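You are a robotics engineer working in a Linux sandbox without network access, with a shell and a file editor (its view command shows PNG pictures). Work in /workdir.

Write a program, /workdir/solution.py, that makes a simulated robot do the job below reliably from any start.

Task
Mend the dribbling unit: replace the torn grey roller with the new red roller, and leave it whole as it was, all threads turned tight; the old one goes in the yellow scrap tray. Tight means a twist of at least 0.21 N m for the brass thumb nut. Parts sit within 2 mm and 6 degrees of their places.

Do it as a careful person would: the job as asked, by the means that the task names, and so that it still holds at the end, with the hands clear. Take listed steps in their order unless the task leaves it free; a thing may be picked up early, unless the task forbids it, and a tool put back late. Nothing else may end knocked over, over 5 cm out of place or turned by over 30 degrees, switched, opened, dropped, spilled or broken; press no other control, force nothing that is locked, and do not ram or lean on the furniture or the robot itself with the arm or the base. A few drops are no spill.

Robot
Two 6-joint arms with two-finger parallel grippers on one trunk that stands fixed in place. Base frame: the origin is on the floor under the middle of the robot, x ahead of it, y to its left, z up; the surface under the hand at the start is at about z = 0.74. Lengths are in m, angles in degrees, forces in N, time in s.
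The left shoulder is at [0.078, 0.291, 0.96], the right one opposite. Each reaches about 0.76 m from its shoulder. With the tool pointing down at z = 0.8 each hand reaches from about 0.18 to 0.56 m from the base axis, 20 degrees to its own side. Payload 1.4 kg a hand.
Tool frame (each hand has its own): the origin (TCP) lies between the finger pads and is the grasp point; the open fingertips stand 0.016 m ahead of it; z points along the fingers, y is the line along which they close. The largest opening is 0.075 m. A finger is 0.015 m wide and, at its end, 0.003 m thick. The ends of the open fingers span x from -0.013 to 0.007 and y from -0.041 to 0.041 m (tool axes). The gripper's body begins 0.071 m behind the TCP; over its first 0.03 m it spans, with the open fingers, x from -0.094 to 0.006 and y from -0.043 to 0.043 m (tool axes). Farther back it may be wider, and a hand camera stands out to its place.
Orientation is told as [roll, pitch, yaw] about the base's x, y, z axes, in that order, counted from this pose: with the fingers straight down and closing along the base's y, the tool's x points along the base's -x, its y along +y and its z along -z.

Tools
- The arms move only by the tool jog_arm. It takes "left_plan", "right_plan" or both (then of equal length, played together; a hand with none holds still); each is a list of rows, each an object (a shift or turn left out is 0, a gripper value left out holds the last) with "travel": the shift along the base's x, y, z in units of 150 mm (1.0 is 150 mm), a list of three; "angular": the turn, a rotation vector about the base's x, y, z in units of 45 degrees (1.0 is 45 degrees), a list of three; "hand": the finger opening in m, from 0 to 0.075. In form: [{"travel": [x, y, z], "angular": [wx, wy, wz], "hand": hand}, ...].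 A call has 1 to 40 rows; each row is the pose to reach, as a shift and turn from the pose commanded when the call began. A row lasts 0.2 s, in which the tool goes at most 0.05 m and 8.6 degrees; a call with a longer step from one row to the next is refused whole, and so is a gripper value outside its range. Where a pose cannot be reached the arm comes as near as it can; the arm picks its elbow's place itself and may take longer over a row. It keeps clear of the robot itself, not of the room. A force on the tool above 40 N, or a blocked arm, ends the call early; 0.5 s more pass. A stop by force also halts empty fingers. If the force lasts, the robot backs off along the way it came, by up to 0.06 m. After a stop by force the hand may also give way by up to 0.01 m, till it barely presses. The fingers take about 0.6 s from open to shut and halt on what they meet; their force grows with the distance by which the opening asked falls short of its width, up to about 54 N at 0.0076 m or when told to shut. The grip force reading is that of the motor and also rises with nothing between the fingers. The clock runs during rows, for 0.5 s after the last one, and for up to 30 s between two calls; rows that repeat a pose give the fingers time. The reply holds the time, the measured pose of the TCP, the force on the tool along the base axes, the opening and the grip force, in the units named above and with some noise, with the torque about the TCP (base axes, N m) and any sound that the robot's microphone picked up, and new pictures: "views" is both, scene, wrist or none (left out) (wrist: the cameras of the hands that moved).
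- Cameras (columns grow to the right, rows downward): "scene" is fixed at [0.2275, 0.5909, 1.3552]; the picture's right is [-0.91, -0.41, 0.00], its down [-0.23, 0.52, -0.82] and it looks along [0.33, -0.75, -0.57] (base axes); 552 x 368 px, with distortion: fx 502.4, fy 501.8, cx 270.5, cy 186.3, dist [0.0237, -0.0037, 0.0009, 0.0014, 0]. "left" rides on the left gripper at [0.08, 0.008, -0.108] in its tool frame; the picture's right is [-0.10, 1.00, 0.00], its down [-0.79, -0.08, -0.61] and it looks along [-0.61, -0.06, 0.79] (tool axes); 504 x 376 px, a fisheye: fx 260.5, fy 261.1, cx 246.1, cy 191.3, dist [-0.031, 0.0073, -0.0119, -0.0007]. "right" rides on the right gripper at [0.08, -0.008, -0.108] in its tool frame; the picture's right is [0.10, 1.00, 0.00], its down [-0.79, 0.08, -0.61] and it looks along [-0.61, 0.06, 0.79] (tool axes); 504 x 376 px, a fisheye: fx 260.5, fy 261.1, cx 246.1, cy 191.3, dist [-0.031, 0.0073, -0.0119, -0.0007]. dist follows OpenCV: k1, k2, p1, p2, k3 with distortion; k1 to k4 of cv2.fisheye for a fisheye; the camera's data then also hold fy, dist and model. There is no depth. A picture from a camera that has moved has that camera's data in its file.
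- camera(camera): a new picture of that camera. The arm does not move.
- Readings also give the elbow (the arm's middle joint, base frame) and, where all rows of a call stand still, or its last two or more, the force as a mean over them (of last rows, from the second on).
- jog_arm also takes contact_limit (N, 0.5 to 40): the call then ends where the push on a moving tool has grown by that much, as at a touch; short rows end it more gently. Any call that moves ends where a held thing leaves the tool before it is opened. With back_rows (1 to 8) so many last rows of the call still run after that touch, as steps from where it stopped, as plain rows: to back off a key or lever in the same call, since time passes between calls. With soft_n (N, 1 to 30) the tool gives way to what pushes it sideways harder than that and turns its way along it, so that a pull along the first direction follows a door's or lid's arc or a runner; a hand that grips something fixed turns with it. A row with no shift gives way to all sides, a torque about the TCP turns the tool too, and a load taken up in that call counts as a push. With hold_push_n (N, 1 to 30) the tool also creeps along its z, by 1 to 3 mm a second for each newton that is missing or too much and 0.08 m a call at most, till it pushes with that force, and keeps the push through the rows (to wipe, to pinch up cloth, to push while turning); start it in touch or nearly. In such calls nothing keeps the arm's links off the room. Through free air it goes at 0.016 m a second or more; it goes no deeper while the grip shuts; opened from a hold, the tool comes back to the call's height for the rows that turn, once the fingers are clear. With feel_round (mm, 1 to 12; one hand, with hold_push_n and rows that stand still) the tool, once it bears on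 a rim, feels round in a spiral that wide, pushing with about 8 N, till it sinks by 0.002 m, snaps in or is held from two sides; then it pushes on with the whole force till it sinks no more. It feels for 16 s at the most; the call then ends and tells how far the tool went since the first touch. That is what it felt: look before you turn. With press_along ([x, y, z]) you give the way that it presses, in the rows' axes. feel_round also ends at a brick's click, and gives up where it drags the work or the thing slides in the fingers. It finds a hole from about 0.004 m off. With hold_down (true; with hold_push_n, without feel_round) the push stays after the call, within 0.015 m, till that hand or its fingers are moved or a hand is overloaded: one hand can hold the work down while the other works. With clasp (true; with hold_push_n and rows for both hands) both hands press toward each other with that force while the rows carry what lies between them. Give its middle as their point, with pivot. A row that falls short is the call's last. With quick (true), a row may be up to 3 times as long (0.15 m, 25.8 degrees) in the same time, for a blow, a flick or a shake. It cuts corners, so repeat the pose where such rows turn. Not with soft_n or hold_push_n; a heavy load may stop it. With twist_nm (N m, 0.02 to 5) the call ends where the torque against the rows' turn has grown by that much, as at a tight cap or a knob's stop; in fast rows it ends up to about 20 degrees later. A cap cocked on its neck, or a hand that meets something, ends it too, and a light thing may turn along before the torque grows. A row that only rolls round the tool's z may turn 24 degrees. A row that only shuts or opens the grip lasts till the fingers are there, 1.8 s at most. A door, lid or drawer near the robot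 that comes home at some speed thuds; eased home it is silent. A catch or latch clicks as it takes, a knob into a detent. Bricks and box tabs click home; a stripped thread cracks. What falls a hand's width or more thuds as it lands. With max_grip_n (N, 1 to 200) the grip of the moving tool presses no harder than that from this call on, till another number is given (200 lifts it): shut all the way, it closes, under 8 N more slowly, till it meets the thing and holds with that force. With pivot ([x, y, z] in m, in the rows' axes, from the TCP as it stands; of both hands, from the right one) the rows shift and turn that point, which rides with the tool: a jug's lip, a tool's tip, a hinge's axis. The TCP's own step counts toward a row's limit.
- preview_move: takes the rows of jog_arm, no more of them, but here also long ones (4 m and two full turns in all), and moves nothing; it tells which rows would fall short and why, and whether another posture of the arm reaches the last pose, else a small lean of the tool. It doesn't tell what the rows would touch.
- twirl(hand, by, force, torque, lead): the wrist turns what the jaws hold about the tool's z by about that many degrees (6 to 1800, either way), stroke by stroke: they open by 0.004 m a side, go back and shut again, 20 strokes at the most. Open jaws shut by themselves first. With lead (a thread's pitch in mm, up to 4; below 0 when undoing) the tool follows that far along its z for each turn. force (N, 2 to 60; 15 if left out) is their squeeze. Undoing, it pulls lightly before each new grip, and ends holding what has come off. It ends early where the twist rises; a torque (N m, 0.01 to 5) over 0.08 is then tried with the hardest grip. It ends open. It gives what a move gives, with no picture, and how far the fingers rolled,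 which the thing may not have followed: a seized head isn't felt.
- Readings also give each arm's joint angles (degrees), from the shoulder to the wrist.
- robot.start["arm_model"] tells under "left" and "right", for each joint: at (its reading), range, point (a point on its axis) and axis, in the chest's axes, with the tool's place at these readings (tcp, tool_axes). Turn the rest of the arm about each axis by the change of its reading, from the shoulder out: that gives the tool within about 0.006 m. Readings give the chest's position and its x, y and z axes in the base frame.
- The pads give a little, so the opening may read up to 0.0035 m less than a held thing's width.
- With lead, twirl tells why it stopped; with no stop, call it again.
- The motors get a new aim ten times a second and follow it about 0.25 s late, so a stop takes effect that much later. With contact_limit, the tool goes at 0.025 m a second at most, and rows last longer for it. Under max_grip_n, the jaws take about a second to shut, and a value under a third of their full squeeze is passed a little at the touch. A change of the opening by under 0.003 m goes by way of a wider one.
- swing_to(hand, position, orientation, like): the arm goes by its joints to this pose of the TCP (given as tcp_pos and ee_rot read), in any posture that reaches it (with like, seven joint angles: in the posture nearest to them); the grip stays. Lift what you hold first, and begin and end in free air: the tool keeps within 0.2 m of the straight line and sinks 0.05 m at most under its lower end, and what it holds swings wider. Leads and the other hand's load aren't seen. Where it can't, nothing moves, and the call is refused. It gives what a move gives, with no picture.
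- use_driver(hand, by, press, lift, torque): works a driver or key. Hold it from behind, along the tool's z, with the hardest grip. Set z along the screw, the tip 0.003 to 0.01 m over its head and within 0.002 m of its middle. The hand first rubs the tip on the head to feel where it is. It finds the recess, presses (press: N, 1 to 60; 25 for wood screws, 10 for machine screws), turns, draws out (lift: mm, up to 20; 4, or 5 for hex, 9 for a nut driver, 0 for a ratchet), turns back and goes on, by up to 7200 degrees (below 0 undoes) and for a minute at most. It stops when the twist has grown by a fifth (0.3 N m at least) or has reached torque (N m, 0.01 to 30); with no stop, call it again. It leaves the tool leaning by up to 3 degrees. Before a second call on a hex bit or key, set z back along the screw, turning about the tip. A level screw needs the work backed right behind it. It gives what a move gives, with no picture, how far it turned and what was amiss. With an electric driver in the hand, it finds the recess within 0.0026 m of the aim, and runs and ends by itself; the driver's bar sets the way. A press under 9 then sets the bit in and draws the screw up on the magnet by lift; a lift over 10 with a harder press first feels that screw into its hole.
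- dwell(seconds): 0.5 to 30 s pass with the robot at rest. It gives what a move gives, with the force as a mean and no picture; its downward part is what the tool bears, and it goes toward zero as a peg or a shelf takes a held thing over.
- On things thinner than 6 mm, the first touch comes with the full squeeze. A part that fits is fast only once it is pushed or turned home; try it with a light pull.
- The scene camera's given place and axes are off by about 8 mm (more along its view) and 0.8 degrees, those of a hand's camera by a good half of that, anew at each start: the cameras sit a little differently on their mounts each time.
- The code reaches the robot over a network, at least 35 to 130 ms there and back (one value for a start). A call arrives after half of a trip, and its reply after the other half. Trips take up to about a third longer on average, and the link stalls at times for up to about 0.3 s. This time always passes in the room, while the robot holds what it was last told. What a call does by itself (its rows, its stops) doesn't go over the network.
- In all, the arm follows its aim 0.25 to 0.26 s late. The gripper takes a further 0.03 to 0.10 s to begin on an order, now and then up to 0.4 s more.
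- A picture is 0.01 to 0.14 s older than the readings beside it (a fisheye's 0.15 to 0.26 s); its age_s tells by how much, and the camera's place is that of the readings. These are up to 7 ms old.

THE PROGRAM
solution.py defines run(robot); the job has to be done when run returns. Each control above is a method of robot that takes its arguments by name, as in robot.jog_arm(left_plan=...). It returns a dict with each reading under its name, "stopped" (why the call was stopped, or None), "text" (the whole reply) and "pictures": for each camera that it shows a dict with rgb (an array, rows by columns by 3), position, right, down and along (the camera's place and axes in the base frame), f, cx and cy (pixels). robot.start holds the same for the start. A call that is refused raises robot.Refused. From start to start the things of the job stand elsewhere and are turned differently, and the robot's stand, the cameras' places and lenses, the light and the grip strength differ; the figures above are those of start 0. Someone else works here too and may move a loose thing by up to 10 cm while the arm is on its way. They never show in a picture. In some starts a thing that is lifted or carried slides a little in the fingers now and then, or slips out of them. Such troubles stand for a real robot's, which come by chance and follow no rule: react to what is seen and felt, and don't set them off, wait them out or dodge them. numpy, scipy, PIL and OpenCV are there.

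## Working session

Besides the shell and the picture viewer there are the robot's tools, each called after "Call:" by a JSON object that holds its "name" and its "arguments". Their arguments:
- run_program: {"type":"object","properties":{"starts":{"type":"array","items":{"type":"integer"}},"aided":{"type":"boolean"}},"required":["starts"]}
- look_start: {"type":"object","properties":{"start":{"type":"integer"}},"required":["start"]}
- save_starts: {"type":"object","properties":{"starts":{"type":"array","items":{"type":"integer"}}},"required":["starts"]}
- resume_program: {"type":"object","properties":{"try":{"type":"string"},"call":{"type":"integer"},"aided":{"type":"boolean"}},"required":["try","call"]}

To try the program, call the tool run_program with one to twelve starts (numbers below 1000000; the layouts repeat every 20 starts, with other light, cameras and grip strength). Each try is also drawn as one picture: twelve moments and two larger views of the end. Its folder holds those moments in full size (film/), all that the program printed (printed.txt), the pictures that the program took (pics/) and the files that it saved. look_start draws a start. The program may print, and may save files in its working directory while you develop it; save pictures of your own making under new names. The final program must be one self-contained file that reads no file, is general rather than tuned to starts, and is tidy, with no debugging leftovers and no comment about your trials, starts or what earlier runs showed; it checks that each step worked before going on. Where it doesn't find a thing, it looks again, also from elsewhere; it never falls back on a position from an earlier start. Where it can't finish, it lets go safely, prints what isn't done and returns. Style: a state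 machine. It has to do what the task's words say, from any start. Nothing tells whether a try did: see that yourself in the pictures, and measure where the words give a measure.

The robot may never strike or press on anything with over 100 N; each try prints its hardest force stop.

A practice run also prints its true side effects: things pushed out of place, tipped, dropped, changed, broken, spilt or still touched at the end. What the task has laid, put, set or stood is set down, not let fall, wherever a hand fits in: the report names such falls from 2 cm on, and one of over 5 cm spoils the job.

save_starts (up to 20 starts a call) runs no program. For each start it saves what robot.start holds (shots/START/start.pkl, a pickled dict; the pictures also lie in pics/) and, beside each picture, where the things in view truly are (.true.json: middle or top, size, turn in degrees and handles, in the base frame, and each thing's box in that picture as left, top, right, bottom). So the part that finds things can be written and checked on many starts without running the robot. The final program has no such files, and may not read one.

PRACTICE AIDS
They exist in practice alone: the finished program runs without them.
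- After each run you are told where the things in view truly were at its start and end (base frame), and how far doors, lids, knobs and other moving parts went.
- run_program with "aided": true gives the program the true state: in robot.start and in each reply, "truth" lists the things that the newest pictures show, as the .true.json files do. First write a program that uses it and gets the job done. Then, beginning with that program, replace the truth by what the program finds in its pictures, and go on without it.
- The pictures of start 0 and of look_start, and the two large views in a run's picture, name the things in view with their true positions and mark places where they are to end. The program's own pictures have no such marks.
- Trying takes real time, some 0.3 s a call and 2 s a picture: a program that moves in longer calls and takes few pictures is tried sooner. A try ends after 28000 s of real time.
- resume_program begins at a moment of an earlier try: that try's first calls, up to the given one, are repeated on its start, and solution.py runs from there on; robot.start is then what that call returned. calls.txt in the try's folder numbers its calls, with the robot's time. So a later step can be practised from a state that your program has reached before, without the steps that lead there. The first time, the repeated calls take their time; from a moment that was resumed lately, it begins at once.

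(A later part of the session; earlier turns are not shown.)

```bash
cd /workdir && cat src/d_vis.py src/e_arm.py
```

```text
# ------------------------------------------------------------------------------------ vision

def ramp(values, low, high):
    return np.clip((values - low) / (high - low), 0, 1).astype(np.float32)


def sample(image, pixels):
    pixels = pixels.astype(np.float32)
    return cv2.remap(image, pixels[..., 0], pixels[..., 1], cv2.INTER_LINEAR,
                     borderMode=cv2.BORDER_REPLICATE)


class View:
    """One picture with its lens, its colour maps and the camera's pose."""

    def __init__(self, picture):
        self.focal = np.array([picture["f"], picture["fy"]])
        self.centre = np.array([picture["cx"], picture["cy"]])
        self.dist, self.fisheye = picture["dist"], picture["model"] == "fisheye"
        axes = np.array([picture["right"], picture["down"], picture["along"]]).T
        self.camera = pose(picture["position"], Rotation.from_matrix(axes).as_matrix())
        rgb = picture["rgb"].astype(np.float32)
        top, low = rgb.max(axis=2), rgb.min(axis=2)
        grey = np.median(rgb[(top - low < 0.2 * top) & (low > 0.8 * np.percentile(low, 70))], axis=0)
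        self.rgb = rgb = rgb * (150 / grey)
        red, green, blue = cv2.split(rgb)
        total = red + green + blue + 15
        self.light = 0.3 * red + 0.55 * green + 0.15 * blue
        self.tint = {BLUE: ramp((blue - red) / total, 0.06, 0.18),
                     BRASS: ramp((green - blue) / total, 0.07, 0.17) * ramp(red - green, -8, 0),
                     RED: ramp((red - green) / total, 0.14, 0.26) * ramp((green - blue) / total, 0.15, 0.1)}
        self.tint[YELLOW] = self.tint[BRASS]
        self.plain = 1 - np.maximum.reduce(list(self.tint.values()))
        layers = cv2.GaussianBlur(cv2.merge([self.light, 0.4 * (red - green), 0.4 * (blue - green)]), (0, 0), 0.5)
        self.slopes = [cv2.Sobel(layers, cv2.CV_32F, dx, 1 - dx, scale=0.125) for dx in (1, 0)]
        self.level = cv2.blur(self.light, (7, 7)) + 25
        dark = ndimage.label(top < 14)[0]
        rim = np.isin(dark, dark[[0, 0, -1, -1], [0, -1, 0, -1]]) & (dark > 0)
        self.valid = cv2.erode((~rim).astype(np.float32), np.ones((7, 7)), borderValue=0)

    def stretch(self, x):
        k, square = self.dist, x * x
        if self.fisheye:
            return 1 + square * (k[0] + square * (k[1] + square * (k[2] + square * k[3])))
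        return 1 + square * (k[0] + square * (k[1] + square * k[4]))

    def pixels(self, points):
        """Where points in the camera's own axes fall in the picture."""
        radius = np.hypot(points[..., 0], points[..., 1]) + 1e-12
        x = np.minimum(np.arctan2(radius, points[..., 2]), 1.3)
        x = x if self.fisheye else np.tan(x)
        return self.centre + self.focal * points[..., :2] * (x * self.stretch(x) / radius)[..., None]

    def rays(self, pixels):
        flat = (np.asarray(pixels, float) - self.centre) / self.focal
        radius = x = np.linalg.norm(flat, axis=-1) + 1e-12
        for _ in range(8):
            x = radius / self.stretch(np.minimum(x, 1.3))
        angle = x if self.fisheye else np.arctan(x)
        return np.concatenate([flat * (np.sin(angle) / radius)[..., None], np.cos(angle)[..., None]], -1)

    def project(self, points):
        return self.pixels(apply(inverse(self.camera), points))

    def on_level(self, pixels, height):
        """Where the rays through these pixels meet a level plane."""
        rays, eye = self.rays(pixels) @ self.camera[:3, :3].T, self.camera[:3, 3]
        return eye + rays * ((height - eye[2]) / np.minimum(rays[..., 2], -1e-3))[..., None]

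    def local(self, scene):
        back = inverse(self.camera)
        return [(shape, back @ frame) for shape, frame in scene]

    def visible(self, points, scene):
        """Which of these points lie in the picture, hidden by nothing in the scene."""
        points = apply(inverse(self.camera), points)
        depth = cast(self.local(scene), unit_vector(points))[0]
        inside = sample(self.valid, self.pixels(points)[None])[0] > 0.99
        return inside & (depth > np.linalg.norm(points, axis=1) - 1.2 * MM)

    def likeness(self, colours, others, pixels):
        """How well the picture shows each colour, given the colour across the edge."""
        tints = {colour: sample(image, pixels) for colour, image in self.tint.items()}
        result = sample(self.plain, pixels)
        result[(colours == NOTHING) | (colours == HOLE) | (others == HOLE)] = 1
        for colour, values in tints.items():
            own, beside = colours == colour, (colours == NOTHING) & (others == colour)
            own &= others != HOLE
            result[own], result[beside] = values[own], 1 - values[beside]
        return result


class Edges:
    """The visible edge points of some shapes, and the picture's edges found across each."""

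    def __init__(self, view, moving, others, reach):
        scene = moving + others
        points, tangents = [], []
        for shape, frame in moving:
            spots, along = shape.edge_points((inverse(frame) @ view.camera)[:3, 3])
            points.append(apply(frame, spots))
            tangents.append(along @ frame[:3, :3].T)
        points, tangents = np.vstack(points), np.vstack(tangents)
        pixels = view.project(points)
        along = view.project(points + 0.1 * MM * tangents) - pixels
        normals = unit_vector(along[:, ::-1] * [1, -1])
        sides = [cast(view.local(scene), view.rays(pixels + sign * normals))[1] for sign in (-1.5, 1.5)]
        keep = view.visible(points, scene) & ((sides[0] != NOTHING) | (sides[1] != NOTHING))
        fingers = (sides[0] == FINGER).astype(int) + (sides[1] == FINGER)
        keep &= fingers == (moving[0][0].solids[0].colour == FINGER)
        self.view, self.index = view, np.flatnonzero(keep)
        self.points, self.pixels, self.normals = points[keep], pixels[keep], normals[keep]
        self.sides = [side[keep] for side in sides]
        self.weights = (np.clip(np.linalg.norm(along[keep], axis=1) / 0.15, 0, 1)
                        * np.where(self.sides[0] == self.sides[1], 0.4, 1.0))
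        self.steps = np.arange(-reach - 0.5, reach + 0.75, 0.5)
        if keep.any():
            self.measure()

    def measure(self):
        view, normals = self.view, self.normals[:, None, :]
        pixels = self.pixels[:, None, :] + self.steps[None, :, None] * normals
        dx, dy = (sample(slope, pixels) for slope in view.slopes)
        across = dx * normals[..., :1] + dy * normals[..., 1:]
        slope = np.linalg.norm(across, axis=2)
        aslant = np.linalg.norm(dy * normals[..., :1] - dx * normals[..., 1:], axis=2)
        strength = np.maximum(slope - aslant, 0) / sample(view.level, pixels)
        score = strength ** 2 / (strength ** 2 + 0.035 ** 2) * sample(view.valid, pixels)
        for sign, (own, other) in zip((-1, 1), (self.sides, self.sides[::-1])):
            score *= 0.1 + 0.9 * view.likeness(own, other, pixels + 2 * sign * normals)
            darker = np.isin(own, (DARK, FINGER)) & np.isin(other, (NOTHING, WHITE)) | (own == HOLE) & (other != HOLE)
            score[darker] *= across[darker, :, 0] * sign < 0
        before, here, after = slope[:, :-2], slope[:, 1:-1], slope[:, 2:]
        self.scores = score[:, 1:-1] * ((here > before) & (here >= after))
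        self.scores *= here / (ndimage.maximum_filter1d(here, 13, axis=1) + 1e-6)
        self.steps = self.steps[1:-1]
        self.places = self.steps + 0.25 * (before - after) / np.minimum(before - 2 * here + after, -1e-6)

    def rates(self, basis, about):
        """Pixels across each edge for one unit of each motion in the basis."""
        moved = [self.points + 0.01 * (twist[:3] + np.cross(twist[3:], self.points - about)) for twist in basis]
        return ((self.view.project(np.array(moved)) - self.pixels) * self.normals).sum(axis=2).T / 0.01

    def nearest(self, expected, width):
        """The best edge near each expected place, and how much it counts."""
        worth = self.scores * np.exp(-0.5 * (np.clip(self.places - expected[:, None], -99, 99) / width) ** 2)
        rows, best = np.arange(len(worth)), worth.argmax(axis=1)
        return np.clip(self.places[rows, best], -99, 99), worth[rows, best]

    def search(self, rates, start, random):
        """The motion, of many tried, that lays most of the model's edges on the picture's."""
        spread, best = np.ones(len(start)), np.zeros(len(start))
        rows = np.arange(len(rates))[::1 + len(rates) // 400]
        gaps = self.steps[:, None] - self.steps[None, :]
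        for width in (3.0, 2.2, 1.6, 1.2, 1.0):
            table = (self.scores[rows, :, None] * np.exp(-0.5 * (gaps / width) ** 2)).max(axis=1)
            table[:, [0, -1]] = 0
            trials = best + np.r_[[0 * best], random.normal(size=(1500, len(best)))] * spread
            columns = np.clip(np.rint(2 * (trials @ rates[rows].T - self.steps[0])), 0, len(gaps) - 1)
            worth = table[np.arange(len(rows)), columns.astype(int)] @ self.weights[rows]
            worth = worth / self.weights[rows].sum() - 0.002 * ((trials + start) ** 2).sum(axis=1)
            elite = trials[np.argsort(-worth)[:30]]
            best, spread = elite[0], 1.2 * elite.std(axis=0) + 0.03
        return best


class Fit:
    """Moves shapes, within the motions of a basis of one-sigma twists, onto their edges in a view."""

    def __init__(self, view, moving, others, basis, about, reaches=(14, 7, 3, 3)):
        self.motion, self.match, self.count = np.eye(4), 0.0, 0.0
        self.amounts, self.spread = np.zeros(len(basis)), np.eye(len(basis))
        random = np.random.default_rng(0)
        for reach in reaches:
            edges = Edges(view, [(shape, self.motion @ frame) for shape, frame in moving], others, reach)
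            if len(edges.points) < 12:
                self.match = 0.0
                return
            rates = edges.rates(basis, about + self.amounts @ basis[:, :3])
            step = edges.search(rates, self.amounts, random) if reach > 4 else 0 * self.amounts
            for width in (1.8, 1.4, 1.0, 0.8, 0.8):
                places, worth = edges.nearest(rates @ step, width)
                weighted = rates.T * worth * edges.weights
                self.spread = np.linalg.inv(weighted @ rates + np.eye(len(step)))
                step = self.spread @ (weighted @ places - self.amounts)
            self.amounts = self.amounts + step
            self.motion = nudged(np.eye(4), self.amounts @ basis, about)
            self.count = float(worth @ edges.weights)
            self.match = self.count / edges.weights.sum()


def freedom(shifts, turns, frame=np.eye(4)):
    """A basis of shifts (mm) along and turns (degrees) about a frame's axes."""
    basis = np.zeros((6, 6))
    basis[:3, :3] = (frame[:3, :3] * vec(*shifts)).T
    basis[3:, 3:] = (frame[:3, :3] * np.radians(turns)).T
    return basis[np.r_[shifts, turns] != 0]

# -------------------------------------------------------------------------------------- arms

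ROW_SHIFT, ROW_TURN = 0.15, np.radians(45)
JOINTS = [0, 1, 3, 4, 5, 6]
FRICTION = np.radians([0.05, 0.25, 0.2, 0.5, 0.45, 0.45])
LAG_ROWS = np.array([0, 0, 0, 0.44, 0.44, 0.44])
JOINT_STEP = np.radians([7, 6, 8, 6, 9, 13])


class Trouble(Exception):
    """A step did not work; the text says what."""


class Linkage:
    """One arm's joints, from the model that the robot gives, with offsets to their readings."""

    def __init__(self, model, chest, offsets=0.0):
        self.zero = np.radians(model["at"])[JOINTS] - offsets
        self.limits = np.radians(model["range"])[JOINTS].T
        self.points = apply(chest, np.array(model["point"])[JOINTS])
        self.axes = unit_vector(np.array(model["axis"])[JOINTS] @ chest[:3, :3].T)
        self.tool = chest @ pose(model["tcp"], Rotation.from_matrix(np.array(model["tool_axes"]).T).as_matrix())

    def forward(self, angles):
        """The tool's pose, and its twist for each joint's turn."""
        rotation, shift, points, axes = np.eye(3), np.zeros(3), [], []
        for point, axis, angle in zip(self.points, self.axes, angles - self.zero):
            points.append(rotation @ point + shift)
            axes.append(rotation @ axis)
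            rotation = rotation @ turn(axis * angle)
            shift = points[-1] - rotation @ point
        tool, axes = pose(shift, rotation) @ self.tool, np.array(axes)
        return tool, np.vstack([np.cross(axes, tool[:3, 3] - points).T, axes.T])

    def solve(self, goal, angles=None):
        """Joint angles for a pose, or None where it is out of reach."""
        if angles is None:
            angles = np.radians([0, 45, 75, 45, 90, 0])
        scale = np.array([1, 1, 1, 0.2, 0.2, 0.2])
        for _ in range(20):
            tool, rates = self.forward(angles)
            error, rates = scale * difference(goal, tool), scale[:, None] * rates
            if norm(error) < 0.02 * MM:
                return angles
            step = np.linalg.solve(rates.T @ rates + 1e-5 * np.eye(6), rates.T @ error)
            angles = np.clip(angles + step * min(1, 0.5 / np.abs(step).max()), *self.limits)
            angles[2] = max(angles[2], np.radians(16))
        return None

    def ease(self, angles):
        """Degrees by which the joints stay clear of their ends and of a stretched elbow."""
        if angles is None:
            return -90.0
        return float(np.degrees(min(np.min(angles - self.limits[0]), np.min(self.limits[1] - angles),
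                                    angles[2] - np.radians(30))))


def drift_rates(frame):
    """The twists of a frame when all the room shifts along x, y, z or turns about z."""
    return np.c_[np.eye(6)[:, :3], np.r_[np.cross(Z, frame[:3, 3] - 0.5 * X), Z]]


class Hand:
    """One arm with its gripper and camera. Poses are true ones unless named read or aim."""

    def __init__(self, robot, name):
        self.robot, self.name, self.side = robot, name, 1 if name == "left" else -1
        start = robot.start
        self.model = start["arm_model"][name], pose(start["chest position"], np.array(start["chest axes"]).T)
        self.nominal = self.linkage = Linkage(*self.model)
        self.sightings, self.residuals, self.drift = [], [], np.zeros(4)
        self.note(start)
        self.aim, self.target, self.lead = self.read, self.angles, np.zeros(6)
        self.mount = inverse(self.read) @ View(start["pictures"][name]).camera

    def note(self, reply):
        def get(key):
            return np.array(reply[f"{self.name}_{key}"])
        axes = Rotation.from_euler("xyz", get("ee_rot"), degrees=True).as_matrix() @ FINGERS_DOWN
        self.reply, self.read = reply, pose(get("tcp_pos"), axes)
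        rounded = np.radians(get("joint angles"))[JOINTS]
        exact = self.nominal.solve(self.read, rounded)
        self.angles = rounded if exact is None else exact
        self.force, self.torque, self.opening = get("ft_force"), get("torque"), float(get("opening"))

    def learn(self, true_pose):
        """Takes in a pose found by sight: joint offsets explain what they can, the rest is kept."""
        self.sightings = [(angles, seen) for angles, seen in self.sightings if gap(seen, true_pose) > 0.025]
        self.sightings.append((self.angles, true_pose))
        weights = np.array([1, 1, 1, 0.2, 0.2, 0.2]) / (1.5 * MM)
        rates, errors = [np.diag(1 / np.r_[[0.03] * 6, 0.015, 0.015, 0.003, 0.04])], [np.zeros(10)]
        for angles, seen in self.sightings:
            tool, joint_rates = self.nominal.forward(angles)
            rates.append(np.c_[joint_rates, drift_rates(tool)] * weights[:, None])
            errors.append(difference(seen, tool) * weights)
        solution = np.linalg.lstsq(np.vstack(rates), np.hstack(errors), rcond=None)[0]
        self.linkage, self.drift = Linkage(*self.model, solution[:6]), solution[6:]
        tools = [self.linkage.forward(angles)[0] for angles, _ in self.sightings]
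        self.residuals = [difference(seen, tool) - drift_rates(tool) @ self.drift
                          for (_, seen), tool in zip(self.sightings, tools)]
        self.sighted = np.array(tools)

    def gaps_to_sightings(self, frame):
        apart = self.sighted - frame
        return np.sqrt((apart[:, :3, 3] ** 2).sum(axis=1) + 0.005 * (apart[:, :3, :3] ** 2).sum(axis=(1, 2)))

    def error_at(self, frame):
        """How the true pose differs from the linkage's, as seen in the poses most like this."""
        if not self.sightings:
            return np.zeros(6)
        weights = (self.gaps_to_sightings(frame) + 0.015) ** -4
        return drift_rates(frame) @ self.drift + weights @ np.array(self.residuals) / weights.sum()

    def pose_at(self, angles):
        tool = self.linkage.forward(angles)[0]
        return nudged(tool, self.error_at(tool))

    @property
    def pose(self):
        return self.pose_at(self.angles)

    @property
    def goal(self):
        return self.pose_at(self.target)

    def joints(self, goal, near=None):
        rough = nudged(goal, -self.error_at(goal))
        return self.linkage.solve(nudged(goal, -self.error_at(rough)), near)

    def ease(self, goal):
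        return self.linkage.ease(self.joints(goal))

    def chain(self, path, start=None):
        """Joint angles along closely spaced poses."""
        chain = [self.target if start is None else start]
        for goal in path:
            chain.append(self.joints(goal, chain[-1]))
            if chain[-1] is None:
                raise Trouble(f"the {self.name} hand cannot reach {goal[:3, 3].round(3)}")
        return chain

    def line(self, goal, start=None):
        """Joint angles on the straight way to a goal, the tool turning as the joints would."""
        start = self.target if start is None else start
        end = self.joints(goal)
        if end is None:
            raise Trouble(f"the {self.name} hand cannot reach {goal[:3, 3].round(3)}")
        origin, count = self.pose_at(start)[:3, 3], int(np.abs(end - start).max() / 0.08) + 1
        chain = [start]
        for share in np.arange(1, count) / count:
            swung = start + share * (end - start)
            straight = self.joints(pose(origin + share * (goal[:3, 3] - origin), self.pose_at(swung)[:3, :3]), swung)
            chain.append(swung if straight is None else straight)
        return chain + [end]

    def rows(self, chain, step=0.03, pace=1.0):
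        """A chain of joint angles cut into rows, with neither the tool nor a joint too fast."""
        places = np.array([self.linkage.forward(angles)[0][:3, 3] for angles in chain])
        costs = np.maximum((np.abs(np.diff(chain, axis=0)) / JOINT_STEP).max(axis=1) / pace,
                           np.linalg.norm(np.diff(places, axis=0), axis=1) / step)
        done = np.r_[0, np.cumsum(costs + 1e-6)]
        marks = np.linspace(0, done[-1], int(np.ceil(done[-1])) + 1)[1:]
        return list(np.array([np.interp(marks, done, column) for column in np.transpose(chain)]).T)

    def play(self, rows, opening=None, **options):
        """Sends rows of joint angles, each led by the joints' friction and lag; tells of a stop."""
        if len(rows) > 39:
            return self.play(rows[:39], opening, **options) or self.play(rows[39:], opening, **options)
        rows = [self.target] + list(rows)
        if norm(rows[-1] - rows[-2]) > 1e-6:
            rows.append(rows[-1])
        aim, lead, plan = self.aim, self.lead, []
        for before, angles in zip(rows, rows[1:]):
            lead = np.clip(lead + 1.5 * (angles - before), -FRICTION, FRICTION)
            last, aim = aim, self.nominal.forward(angles + lead + LAG_ROWS * (angles - before))[0]
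            twist, step = difference(aim, self.aim), difference(aim, last)
            plan.append({"travel": (twist[:3] / ROW_SHIFT).tolist(), "angular": (twist[3:] / ROW_TURN).tolist()})
            if opening is not None:
                plan[-1]["hand"] = float(opening)
            if norm(step[:3]) > 0.048 or norm(step[3:]) > np.radians(8.4):
                options["quick"] = True
        self.note(self.robot.jog_arm(**{f"{self.name}_plan": plan}, **options))
        self.aim, self.target, self.lead = aim, rows[-1], lead
        stop = self.reply["stopped"] or next((key for key in self.reply if key.startswith(f"{self.name} hand")), None)
        if stop:
            self.rest()
        return stop

    def rest(self):
        """Commands the pose that the hand is in, after a call that has moved the command itself."""
        self.aim, self.target, self.lead = self.read, self.angles, np.zeros(6)
        position, orientation, like = (self.reply[f"{self.name}_{key}"] for key in ("tcp_pos", "ee_rot", "joint angles"))
        try:
            self.note(self.robot.swing_to(hand=self.name, position=position, orientation=orientation, like=like))
        except self.robot.Refused:
            pass

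    def move(self, goal, step=0.03, opening=None):
        return self.play(self.rows(self.line(goal), step), opening)

    def grip(self, opening):
        return self.play([self.target] * 2, opening)

    def press(self, rows, **options):
        """Lets the hand sink till it bears lightly; tells how far it sank."""
        before = self.read[2, 3]
        self.note(self.robot.jog_arm(**{f"{self.name}_plan": [{"travel": [0, 0, 0]}] * rows},
                                     hold_push_n=3, press_along=[0, 0, -1], **options))
        return before - self.read[2, 3]

    def look(self):
        self.note(self.robot.dwell(seconds=0.5))
        view = View(self.robot.camera(camera=self.name)["pictures"][self.name])
        view.camera = self.pose @ self.mount
        return view

    def own(self):
        return [(fingers(self.opening), self.pose)]

    def calibrate(self, view):
        """Finds where the camera truly sits, from the fingertips in its picture."""
        tool = self.pose
        fit = Fit(view, self.own(), [], freedom((4, 4, 4), (0.1, 0.1, 0.1), tool), view.camera[:3, 3], (24, 12, 6, 3, 3))
        if fit.match > 0.6:
            self.mount = inverse(fit.motion @ tool) @ view.camera
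        return fit.match > 0.6
```

```bash
cd /workdir && cat dev/mk.sh dev/tlib.py dev/p17.py dev/lib.py dev/mont.py dev/crop.py
```

```text
#!/bin/bash
cd /workdir; cat src/[a-e]_*.py dev/tlib.py dev/$1 > solution.py
import pickle,time
np.set_printoptions(precision=2,suppress=True,linewidth=200,formatter={'float':lambda x:'%6.2f'%x})
LOG=[];CALLS=[]
def fmt(tw): return np.r_[tw[:3]*1000,np.degrees(tw[3:])]
def truth(rep,name): return [t for t in rep.get('truth') or [] if t['name']==name and 'centre' in t]
def look(self,tag=''):
    self.note(self.robot.dwell(seconds=0.5))
    reply=self.robot.camera(camera=self.name)
    view=View(reply['pictures'][self.name]); view.camera=self.pose@self.mount
    LOG.append(dict(hand=self.name,tag=tag,pic=reply['pictures'][self.name],read=self.read,angles=self.angles,opening=self.opening,mount=self.mount,truth=reply.get('truth'),camera=view.camera))
    return view
Hand.look=look
def save(robot):
    pickle.dump(dict(log=LOG,calls=CALLS,start={k:v for k,v in robot.start.items() if k!='pictures'}),open('log.pkl','wb'))
def run(robot):
  try:
    H=[Hand(robot,n) for n in ('left','right')]
    for h in H:
        h.move(tool_at(vec(240,360*h.side,970),0,5)); h.move(tool_at(vec(240,360*h.side,900),0,-5)); print(h.calibrate(h.look('cal')),h.mount[:3,3]*1000)
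        h.move(tool_at(vec(240,360*h.side,970),0,5))
    for h in H:
        for x,y,z,yaw,lean in ((370,270,970,0,5),(440,250,970,0,25),(440,50,970,-15,25),(360,60,970,-15,8)):
            g=tool_at(vec(x,y*h.side,z),yaw*h.side,lean); print(h.ease(g))
            if h.ease(g)>0: h.move(g); h.look('survey')
        h.move(tool_at(vec(240,360*h.side,970),0,5))
  finally:
    save(robot)
import glob,pickle,sys
for _f in sorted(glob.glob('/workdir/src/[a-y]_*.py')): exec(compile(open(_f).read(),_f,'exec'))
from mont import mont
np.set_printoptions(precision=2,suppress=True,linewidth=200)
def draw(view,moving,others=(),s=3,box=None,gamma=0.6,pad=12,col=None):
    im=(255*np.clip(view.rgb[:,:,::-1]/255.,0,1)**gamma).astype(np.uint8)
    e=Edges(view,list(moving),list(others),3)
    if box is None:
        if len(e.pixels)==0: box=(0,0,504,376)
        else:
            lo=np.maximum(e.pixels.min(0)-pad,0).astype(int);hi=(e.pixels.max(0)+pad).astype(int); box=(*lo,*hi)
    x0,y0,x1,y1=box
    c=cv2.resize(im[y0:y1,x0:x1],None,fx=s,fy=s,interpolation=cv2.INTER_CUBIC)
    if len(e.pixels):
      pl,w=e.nearest(np.zeros(len(e.pixels)),0.8)
      for p,ww in zip(e.pixels,w):
        q=((p-[x0,y0]+.5)*s-.5)*16
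        cv2.circle(c,(int(q[0]),int(q[1])),14,col or ((0,255,0) if ww>0.3 else (0,0,255)),-1,cv2.LINE_AA,4)
    return c
def load(run):
    D=pickle.load(open(f'/workdir/runs/{run}/log.pkl','rb'))
    for l in D['log']:
        v=View(l['pic']); v.camera=l['camera']; l['view']=v; l['tool']=l['camera']@inverse(l['mount'])
    return D
def ortho(view,origin,u,v,ur,vr,s=8,gamma=0.7,step=5):
    us=np.arange(ur[0],ur[1],1/s); vs=np.arange(vr[0],vr[1],1/s)
    P=origin+us[None,:,None]*u*MM+vs[:,None,None]*v*MM
    px=view.project(P).astype(np.float32)
    im=cv2.remap((255*np.clip(view.rgb[:,:,::-1]/255.,0,1)**gamma).astype(np.uint8),px[...,0],px[...,1],cv2.INTER_CUBIC)
    for a in range(int(np.ceil(ur[0]/step))*step,int(ur[1]),step):
        x=int((a-ur[0])*s); cv2.line(im,(x,im.shape[0]-8),(x,im.shape[0]),(0,255,255),1)
        if a%(2*step)==0: cv2.putText(im,str(a),(x-10,im.shape[0]-10),0,0.4,(0,255,255),1)
        for b in range(int(np.ceil(vr[0]/step))*step,int(vr[1]),step): cv2.circle(im,(x,int((b-vr[0])*s)),1,(0,0,255),-1)
    for b in range(int(np.ceil(vr[0]/step))*step,int(vr[1]),step):
        if b%(2*step)==0: cv2.putText(im,str(b),(2,int((b-vr[0])*s)+4),0,0.4,(0,255,255),1)
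    return im
import cv2,numpy as np,sys,glob
def mont(ims,out,cols=3,scale=1,labels=None):
    ims=[cv2.resize(i,None,fx=scale,fy=scale,interpolation=cv2.INTER_CUBIC) if scale!=1 else i.copy() for i in ims]
    H=max(i.shape[0] for i in ims);W=max(i.shape[1] for i in ims)
    cols=min(cols,len(ims)); rows=(len(ims)+cols-1)//cols
    M=np.zeros((rows*H,cols*W,3),np.uint8)
    for k,i in enumerate(ims):
        cv2.putText(i,str(labels[k] if labels else k),(4,18),0,0.6,(0,255,0),2)
        M[k//cols*H:k//cols*H+i.shape[0],k%cols*W:k%cols*W+i.shape[1]]=i
    cv2.imwrite(out,M)
if __name__=='__main__':
    fs=sys.argv[3:]
    mont([cv2.imread(f) for f in fs],'/workdir/v/a.png',int(sys.argv[1]),float(sys.argv[2]),[f.split('/')[-1][:-4] for f in fs])
import cv2,numpy as np,sys
from mont import mont
def crop(f,x0,y0,x1,y1,s,gamma=0.6,grid=False):
    im=cv2.imread(f) if isinstance(f,str) else f
    im=(255*(im/255.)**gamma).astype(np.uint8)
    c=cv2.resize(im[y0:y1,x0:x1],None,fx=s,fy=s,interpolation=cv2.INTER_CUBIC)
    if grid:
        for x in range((x0+9)//10*10,x1,10):
            X=int((x-x0+.5)*s); cv2.line(c,(X,0),(X,6),(0,255,255),1)
            if x%20==0: cv2.putText(c,str(x),(X-12,18),0,0.4,(0,255,255),1)
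        for y in range((y0+9)//10*10,y1,10):
            Y=int((y-y0+.5)*s); cv2.line(c,(0,Y),(6,Y),(0,255,255),1)
            if y%20==0: cv2.putText(c,str(y),(8,Y+4),0,0.4,(0,255,255),1)
    return c
```

Call:
{"name": "run_program", "arguments": {"starts": [0,1,2,3,4,5,6,7,8,9], "aided": true}}

```text
start 0: the program ran to its end; ended at 44 s after 36 calls; force stops 0; side effects: none; picture: runs/020_start0/film.png
truly, at the start (base frame, m): new red roller middle [0.611, -0.029, 0.753], turned -150.0 degrees; blue clamp bridge middle [0.491, 0.05, 0.797], turned -90.0 degrees; brass thumb nut middle [0.507, 0.102, 0.803], turned -90.0 degrees; brass thumb nut middle [0.507, -0.002, 0.803], turned -90.0 degrees; torn grey roller middle [0.476, 0.05, 0.778], turned -90.0 degrees; yellow scrap tray top [0.5, -0.21, 0.744], turned -90.0 degrees; sponge middle [0.24, 0.27, 0.756]; yellow scrap tray middle [0.5, -0.21, 0.757], turned -90.0 degrees; orange ball middle [0.49, 0.4, 0.765], turned -90.0 degrees
truly, at the end (base frame, m): new red roller middle [0.611, -0.029, 0.753], turned -150.0 degrees; blue clamp bridge middle [0.491, 0.05, 0.797], turned -90.0 degrees; brass thumb nut middle [0.507, 0.102, 0.803], turned -90.0 degrees; brass thumb nut middle [0.507, -0.002, 0.803], turned -90.0 degrees; torn grey roller middle [0.476, 0.05, 0.778], turned -90.0 degrees; yellow scrap tray top [0.5, -0.21, 0.744], turned -90.0 degrees; sponge middle [0.24, 0.27, 0.756]; orange ball middle [0.49, 0.4, 0.765], turned -90.0 degrees; yellow scrap tray middle [0.5, -0.21, 0.757], turned -90.0 degrees
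True [ 80.66   9.50 -105.96]
True [ 82.07 -10.81 -105.05]
17.48778622836957
39.396350751155026
32.216471702363684
14.57858898665054
17.49843528515356
39.402258221521556
32.19957604311943
14.567522710201978

start 1: the program ran to its end; ended at 46 s after 36 calls; force stops 0; side effects: none; picture: runs/020_start1/film.png
truly, at the start (base frame, m): new red roller middle [0.426, 0.097, 0.753], turned 125.0 degrees; blue clamp bridge middle [0.541, 0.1, 0.797], turned -90.0 degrees; brass thumb nut middle [0.557, 0.152, 0.803], turned -90.0 degrees; brass thumb nut middle [0.557, 0.048, 0.803], turned -90.0 degrees; torn grey roller middle [0.526, 0.1, 0.778], turned -90.0 degrees; yellow scrap tray top [0.55, -0.16, 0.744], turned -90.0 degrees; sponge middle [0.29, 0.32, 0.756]; yellow scrap tray middle [0.55, -0.16, 0.757], turned -90.0 degrees; orange ball middle [0.54, 0.45, 0.765], turned -90.0 degrees
truly, at the end (base frame, m): new red roller middle [0.426, 0.097, 0.753], turned 125.0 degrees; blue clamp bridge middle [0.541, 0.1, 0.797], turned -90.0 degrees; brass thumb nut middle [0.557, 0.152, 0.803], turned -90.0 degrees; brass thumb nut middle [0.557, 0.048, 0.803], turned -90.0 degrees; torn grey roller middle [0.526, 0.1, 0.778], turned -90.0 degrees; sponge middle [0.29, 0.32, 0.756]; orange ball middle [0.54, 0.45, 0.765], turned -90.0 degrees; yellow scrap tray middle [0.55, -0.16, 0.757], turned -90.0 degrees
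True [ 77.38  14.88 -103.92]
True [ 80.65 -11.54 -108.88]
17.482413076590817
39.39244340755116
32.20639168957515
14.568311305553086
17.506231796871933
39.417016747054454
32.22505039721573
14.586709348488947

start 2: the program ran to its end; ended at 45 s after 36 calls; force stops 0; side effects: none; picture: runs/020_start2/film.png
truly, at the start (base frame, m): new red roller middle [0.512, 0.177, 0.753], turned 9.0 degrees; blue clamp bridge middle [0.491, 0.05, 0.797], turned -90.0 degrees; brass thumb nut middle [0.507, 0.102, 0.803], turned -90.0 degrees; brass thumb nut middle [0.507, -0.002, 0.803], turned -90.0 degrees; torn grey roller middle [0.476, 0.05, 0.778], turned -90.0 degrees; yellow scrap tray top [0.5, -0.21, 0.744], turned -90.0 degrees; sponge middle [0.24, 0.27, 0.756]; yellow scrap tray middle [0.5, -0.21, 0.757], turned -90.0 degrees; orange ball middle [0.49, 0.4, 0.765], turned -90.0 degrees
truly, at the end (base frame, m): new red roller middle [0.512, 0.177, 0.753], turned 9.0 degrees; blue clamp bridge middle [0.491, 0.05, 0.797], turned -90.0 degrees; brass thumb nut middle [0.507, 0.102, 0.803], turned -90.0 degrees; brass thumb nut middle [0.507, -0.002, 0.803], turned -90.0 degrees; torn grey roller middle [0.476, 0.05, 0.778], turned -90.0 degrees; yellow scrap tray top [0.5, -0.21, 0.744], turned -90.0 degrees; sponge middle [0.24, 0.27, 0.756]; orange ball middle [0.49, 0.4, 0.765], turned -90.0 degrees; yellow scrap tray middle [0.5, -0.21, 0.757], turned -90.0 degrees
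True [ 79.81   8.27 -111.80]
True [ 80.10  -6.71 -106.12]
17.516162156796938
39.42529828225111
32.22897860206806
14.592314112540745
17.536850106857113
39.44670296654257
32.24488741369718
14.610486881762522

start 3: the program ran to its end; ended at 45 s after 36 calls; force stops 0; side effects: none; picture: runs/020_start3/film.png
truly, at the start (base frame, m): new red roller middle [0.57, 0.22, 0.753], turned 141.0 degrees; blue clamp bridge middle [0.491, 0.05, 0.797], turned -90.0 degrees; brass thumb nut middle [0.507, 0.102, 0.803], turned -90.0 degrees; brass thumb nut middle [0.507, -0.002, 0.803], turned -90.0 degrees; torn grey roller middle [0.476, 0.05, 0.778], turned -90.0 degrees; yellow scrap tray top [0.5, -0.21, 0.744], turned -90.0 degrees; sponge middle [0.24, 0.27, 0.756]; yellow scrap tray middle [0.5, -0.21, 0.757], turned -90.0 degrees; orange ball middle [0.49, 0.4, 0.765], turned -90.0 degrees
truly, at the end (base frame, m): new red roller middle [0.57, 0.22, 0.753], turned 141.0 degrees; blue clamp bridge middle [0.491, 0.05, 0.797], turned -90.0 degrees; brass thumb nut middle [0.507, 0.102, 0.803], turned -90.0 degrees; brass thumb nut middle [0.507, -0.002, 0.803], turned -90.0 degrees; torn grey roller middle [0.476, 0.05, 0.778], turned -90.0 degrees; yellow scrap tray top [0.5, -0.21, 0.744], turned -90.0 degrees; sponge middle [0.24, 0.27, 0.756]; orange ball middle [0.49, 0.4, 0.765], turned -90.0 degrees; yellow scrap tray middle [0.5, -0.21, 0.757], turned -90.0 degrees
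True [ 81.03   9.63 -103.46]
True [ 83.92 -10.20 -105.56]
17.53648772815842
39.44738766402535
32.249094199297005
14.61436356749858
17.52911821517711
39.44437132529527
32.243930461888006
14.60401909467521

start 4: the program ran to its end; ended at 43 s after 36 calls; force stops 0; side effects: none; picture: runs/020_start4/film.png
truly, at the start (base frame, m): new red roller middle [0.359, 0.095, 0.753], turned -17.0 degrees; blue clamp bridge middle [0.491, 0.05, 0.797], turned -90.0 degrees; brass thumb nut middle [0.507, 0.102, 0.803], turned -90.0 degrees; brass thumb nut middle [0.507, -0.002, 0.803], turned -90.0 degrees; torn grey roller middle [0.476, 0.05, 0.778], turned -90.0 degrees; yellow scrap tray top [0.5, -0.21, 0.744], turned -90.0 degrees; yellow scrap tray middle [0.5, -0.21, 0.757], turned -90.0 degrees; sponge middle [0.24, 0.27, 0.756]; orange ball middle [0.49, 0.4, 0.765], turned -90.0 degrees
truly, at the end (base frame, m): new red roller middle [0.359, 0.095, 0.753], turned -17.0 degrees; blue clamp bridge middle [0.491, 0.05, 0.797], turned -90.0 degrees; brass thumb nut middle [0.507, 0.102, 0.803], turned -90.0 degrees; brass thumb nut middle [0.507, -0.002, 0.803], turned -90.0 degrees; torn grey roller middle [0.476, 0.05, 0.778], turned -90.0 degrees; yellow scrap tray top [0.5, -0.21, 0.744], turned -90.0 degrees; sponge middle [0.24, 0.27, 0.756]; orange ball middle [0.49, 0.4, 0.765], turned -90.0 degrees; yellow scrap tray middle [0.5, -0.21, 0.757], turned -90.0 degrees
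True [ 78.68   5.74 -114.22]
True [ 81.79  -8.53 -105.95]
17.52280498039262
39.43462332194013
32.242392759876125
14.603846852944665
17.539683845253357
39.441703168334975
32.24958903428582
14.62172251453825

start 5: the program ran to its end; ended at 46 s after 36 calls; force stops 0; side effects: none; picture: runs/020_start5/film.png
truly, at the start (base frame, m): new red roller middle [0.583, 0.031, 0.753], turned -87.0 degrees; blue clamp bridge middle [0.491, 0.1, 0.797], turned -90.0 degrees; brass thumb nut middle [0.507, 0.152, 0.803], turned -90.0 degrees; brass thumb nut middle [0.507, 0.048, 0.803], turned -90.0 degrees; torn grey roller middle [0.476, 0.1, 0.778], turned -90.0 degrees; yellow scrap tray top [0.5, -0.16, 0.744], turned -90.0 degrees; sponge middle [0.24, 0.32, 0.756]; yellow scrap tray middle [0.5, -0.16, 0.757], turned -90.0 degrees; orange ball middle [0.49, 0.45, 0.765], turned -90.0 degrees
truly, at the end (base frame, m): new red roller middle [0.583, 0.031, 0.753], turned -87.0 degrees; blue clamp bridge middle [0.491, 0.1, 0.797], turned -90.0 degrees; brass thumb nut middle [0.507, 0.152, 0.803], turned -90.0 degrees; brass thumb nut middle [0.507, 0.048, 0.803], turned -90.0 degrees; torn grey roller middle [0.476, 0.1, 0.778], turned -90.0 degrees; yellow scrap tray top [0.5, -0.16, 0.744], turned -90.0 degrees; sponge middle [0.24, 0.32, 0.756]; orange ball middle [0.49, 0.45, 0.765], turned -90.0 degrees; yellow scrap tray middle [0.5, -0.16, 0.757], turned -90.0 degrees
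True [ 74.87   4.05 -99.47]
True [ 81.82 -10.14 -110.67]
17.534597201159297
39.437834117984295
32.26170889647558
14.632904386755538
17.53130532161531
39.438928450216494
32.235804441355285
14.598675376820081

start 6: the program ran to its end; ended at 44 s after 36 calls; force stops 0; side effects: none; picture: runs/020_start6/film.png
truly, at the start (base frame, m): new red roller middle [0.413, 0.152, 0.753], turned 95.0 degrees; blue clamp bridge middle [0.491, -0.05, 0.797], turned -90.0 degrees; brass thumb nut middle [0.507, 0.002, 0.803], turned -90.0 degrees; brass thumb nut middle [0.507, -0.102, 0.803], turned -90.0 degrees; torn grey roller middle [0.476, -0.05, 0.778], turned -90.0 degrees; yellow scrap tray top [0.5, -0.31, 0.744], turned -90.0 degrees; sponge middle [0.24, 0.17, 0.756]; yellow scrap tray middle [0.5, -0.31, 0.757], turned -90.0 degrees; orange ball middle [0.49, 0.3, 0.765], turned -90.0 degrees
truly, at the end (base frame, m): new red roller middle [0.413, 0.152, 0.753], turned 95.0 degrees; blue clamp bridge middle [0.491, -0.05, 0.797], turned -90.0 degrees; brass thumb nut middle [0.507, 0.002, 0.803], turned -90.0 degrees; brass thumb nut middle [0.507, -0.102, 0.803], turned -90.0 degrees; torn grey roller middle [0.476, -0.05, 0.778], turned -90.0 degrees; yellow scrap tray top [0.5, -0.31, 0.744], turned -90.0 degrees; sponge middle [0.24, 0.17, 0.756]; orange ball middle [0.49, 0.3, 0.765], turned -90.0 degrees; yellow scrap tray middle [0.5, -0.31, 0.757], turned -90.0 degrees
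True [ 81.97   9.60 -111.82]
True [ 73.86  -7.83 -108.63]
17.527610851667145
39.4369732039403
32.24225650871306
14.60837365141677
17.526057719792167
39.43719774176062
32.235600926803016
14.597480712143271

start 7: the program ran to its end; ended at 44 s after 36 calls; force stops 0; side effects: none; picture: runs/020_start7/film.png
truly, at the start (base frame, m): new red roller middle [0.404, 0.235, 0.753], turned -74.0 degrees; blue clamp bridge middle [0.541, 0.1, 0.797], turned -90.0 degrees; brass thumb nut middle [0.557, 0.152, 0.803], turned -90.0 degrees; brass thumb nut middle [0.557, 0.048, 0.803], turned -90.0 degrees; torn grey roller middle [0.526, 0.1, 0.778], turned -90.0 degrees; yellow scrap tray top [0.55, -0.16, 0.744], turned -90.0 degrees; sponge middle [0.29, 0.32, 0.756]; yellow scrap tray middle [0.55, -0.16, 0.757], turned -90.0 degrees; orange ball middle [0.54, 0.45, 0.765], turned -90.0 degrees
truly, at the end (base frame, m): new red roller middle [0.404, 0.235, 0.753], turned -74.0 degrees; blue clamp bridge middle [0.541, 0.1, 0.797], turned -90.0 degrees; brass thumb nut middle [0.557, 0.152, 0.803], turned -90.0 degrees; brass thumb nut middle [0.557, 0.048, 0.803], turned -90.0 degrees; torn grey roller middle [0.526, 0.1, 0.778], turned -90.0 degrees; yellow scrap tray top [0.55, -0.16, 0.744], turned -90.0 degrees; sponge middle [0.29, 0.32, 0.756]; orange ball middle [0.54, 0.45, 0.765], turned -90.0 degrees; yellow scrap tray middle [0.55, -0.16, 0.757], turned -90.0 degrees
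True [ 86.65   4.88 -110.63]
True [ 83.62  -8.00 -110.50]
17.5192290213239
39.426416676797245
32.23576131128758
14.603030905252785
17.499387095553672
39.41072400952504
32.22602620699368
14.584453782050467

start 8: the program ran to its end; ended at 44 s after 36 calls; force stops 0; side effects: none; picture: runs/020_start8/film.png
truly, at the start (base frame, m): new red roller middle [0.389, 0.157, 0.753], turned 158.0 degrees; blue clamp bridge middle [0.541, 0.1, 0.797], turned -90.0 degrees; brass thumb nut middle [0.557, 0.152, 0.803], turned -90.0 degrees; brass thumb nut middle [0.557, 0.048, 0.803], turned -90.0 degrees; torn grey roller middle [0.526, 0.1, 0.778], turned -90.0 degrees; yellow scrap tray top [0.55, -0.16, 0.744], turned -90.0 degrees; sponge middle [0.29, 0.32, 0.756]; yellow scrap tray middle [0.55, -0.16, 0.757], turned -90.0 degrees; orange ball middle [0.54, 0.45, 0.765], turned -90.0 degrees
truly, at the end (base frame, m): new red roller middle [0.389, 0.157, 0.753], turned 158.0 degrees; blue clamp bridge middle [0.541, 0.1, 0.797], turned -90.0 degrees; brass thumb nut middle [0.557, 0.152, 0.803], turned -90.0 degrees; brass thumb nut middle [0.557, 0.048, 0.803], turned -90.0 degrees; torn grey roller middle [0.526, 0.1, 0.778], turned -90.0 degrees; yellow scrap tray top [0.55, -0.16, 0.744], turned -90.0 degrees; sponge middle [0.29, 0.32, 0.756]; orange ball middle [0.54, 0.45, 0.765], turned -90.0 degrees; yellow scrap tray middle [0.55, -0.16, 0.757], turned -90.0 degrees
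True [ 86.91  12.68 -108.44]
True [ 73.66  -7.46 -107.84]
17.509045164529606
39.42313160378722
32.23359206364827
14.593797615147643
17.502306426550067
39.411359472376475
32.20471010165694
14.56845909213708

start 9: the program ran to its end; ended at 43 s after 36 calls; force stops 0; side effects: none; picture: runs/020_start9/film.png
truly, at the start (base frame, m): new red roller middle [0.431, 0.206, 0.753], turned 23.0 degrees; blue clamp bridge middle [0.541, 0.1, 0.797], turned -90.0 degrees; brass thumb nut middle [0.557, 0.152, 0.803], turned -90.0 degrees; brass thumb nut middle [0.557, 0.048, 0.803], turned -90.0 degrees; torn grey roller middle [0.526, 0.1, 0.778], turned -90.0 degrees; yellow scrap tray top [0.55, -0.16, 0.744], turned -90.0 degrees; sponge middle [0.29, 0.32, 0.756]; yellow scrap tray middle [0.55, -0.16, 0.757], turned -90.0 degrees; orange ball middle [0.54, 0.45, 0.765], turned -90.0 degrees
truly, at the end (base frame, m): new red roller middle [0.431, 0.206, 0.753], turned 23.0 degrees; blue clamp bridge middle [0.541, 0.1, 0.797], turned -90.0 degrees; brass thumb nut middle [0.557, 0.152, 0.803], turned -90.0 degrees; brass thumb nut middle [0.557, 0.048, 0.803], turned -90.0 degrees; torn grey roller middle [0.526, 0.1, 0.778], turned -90.0 degrees; sponge middle [0.29, 0.32, 0.756]; orange ball middle [0.54, 0.45, 0.765], turned -90.0 degrees; yellow scrap tray middle [0.55, -0.16, 0.757], turned -90.0 degrees
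True [ 78.79   6.84 -102.46]
True [ 79.31 -11.01 -101.87]
17.51768598001271
39.4289642763018
32.246274613625594
14.60891100247871
17.52155679979363
39.42618380641806
32.22137079039444
14.587665985810519
```

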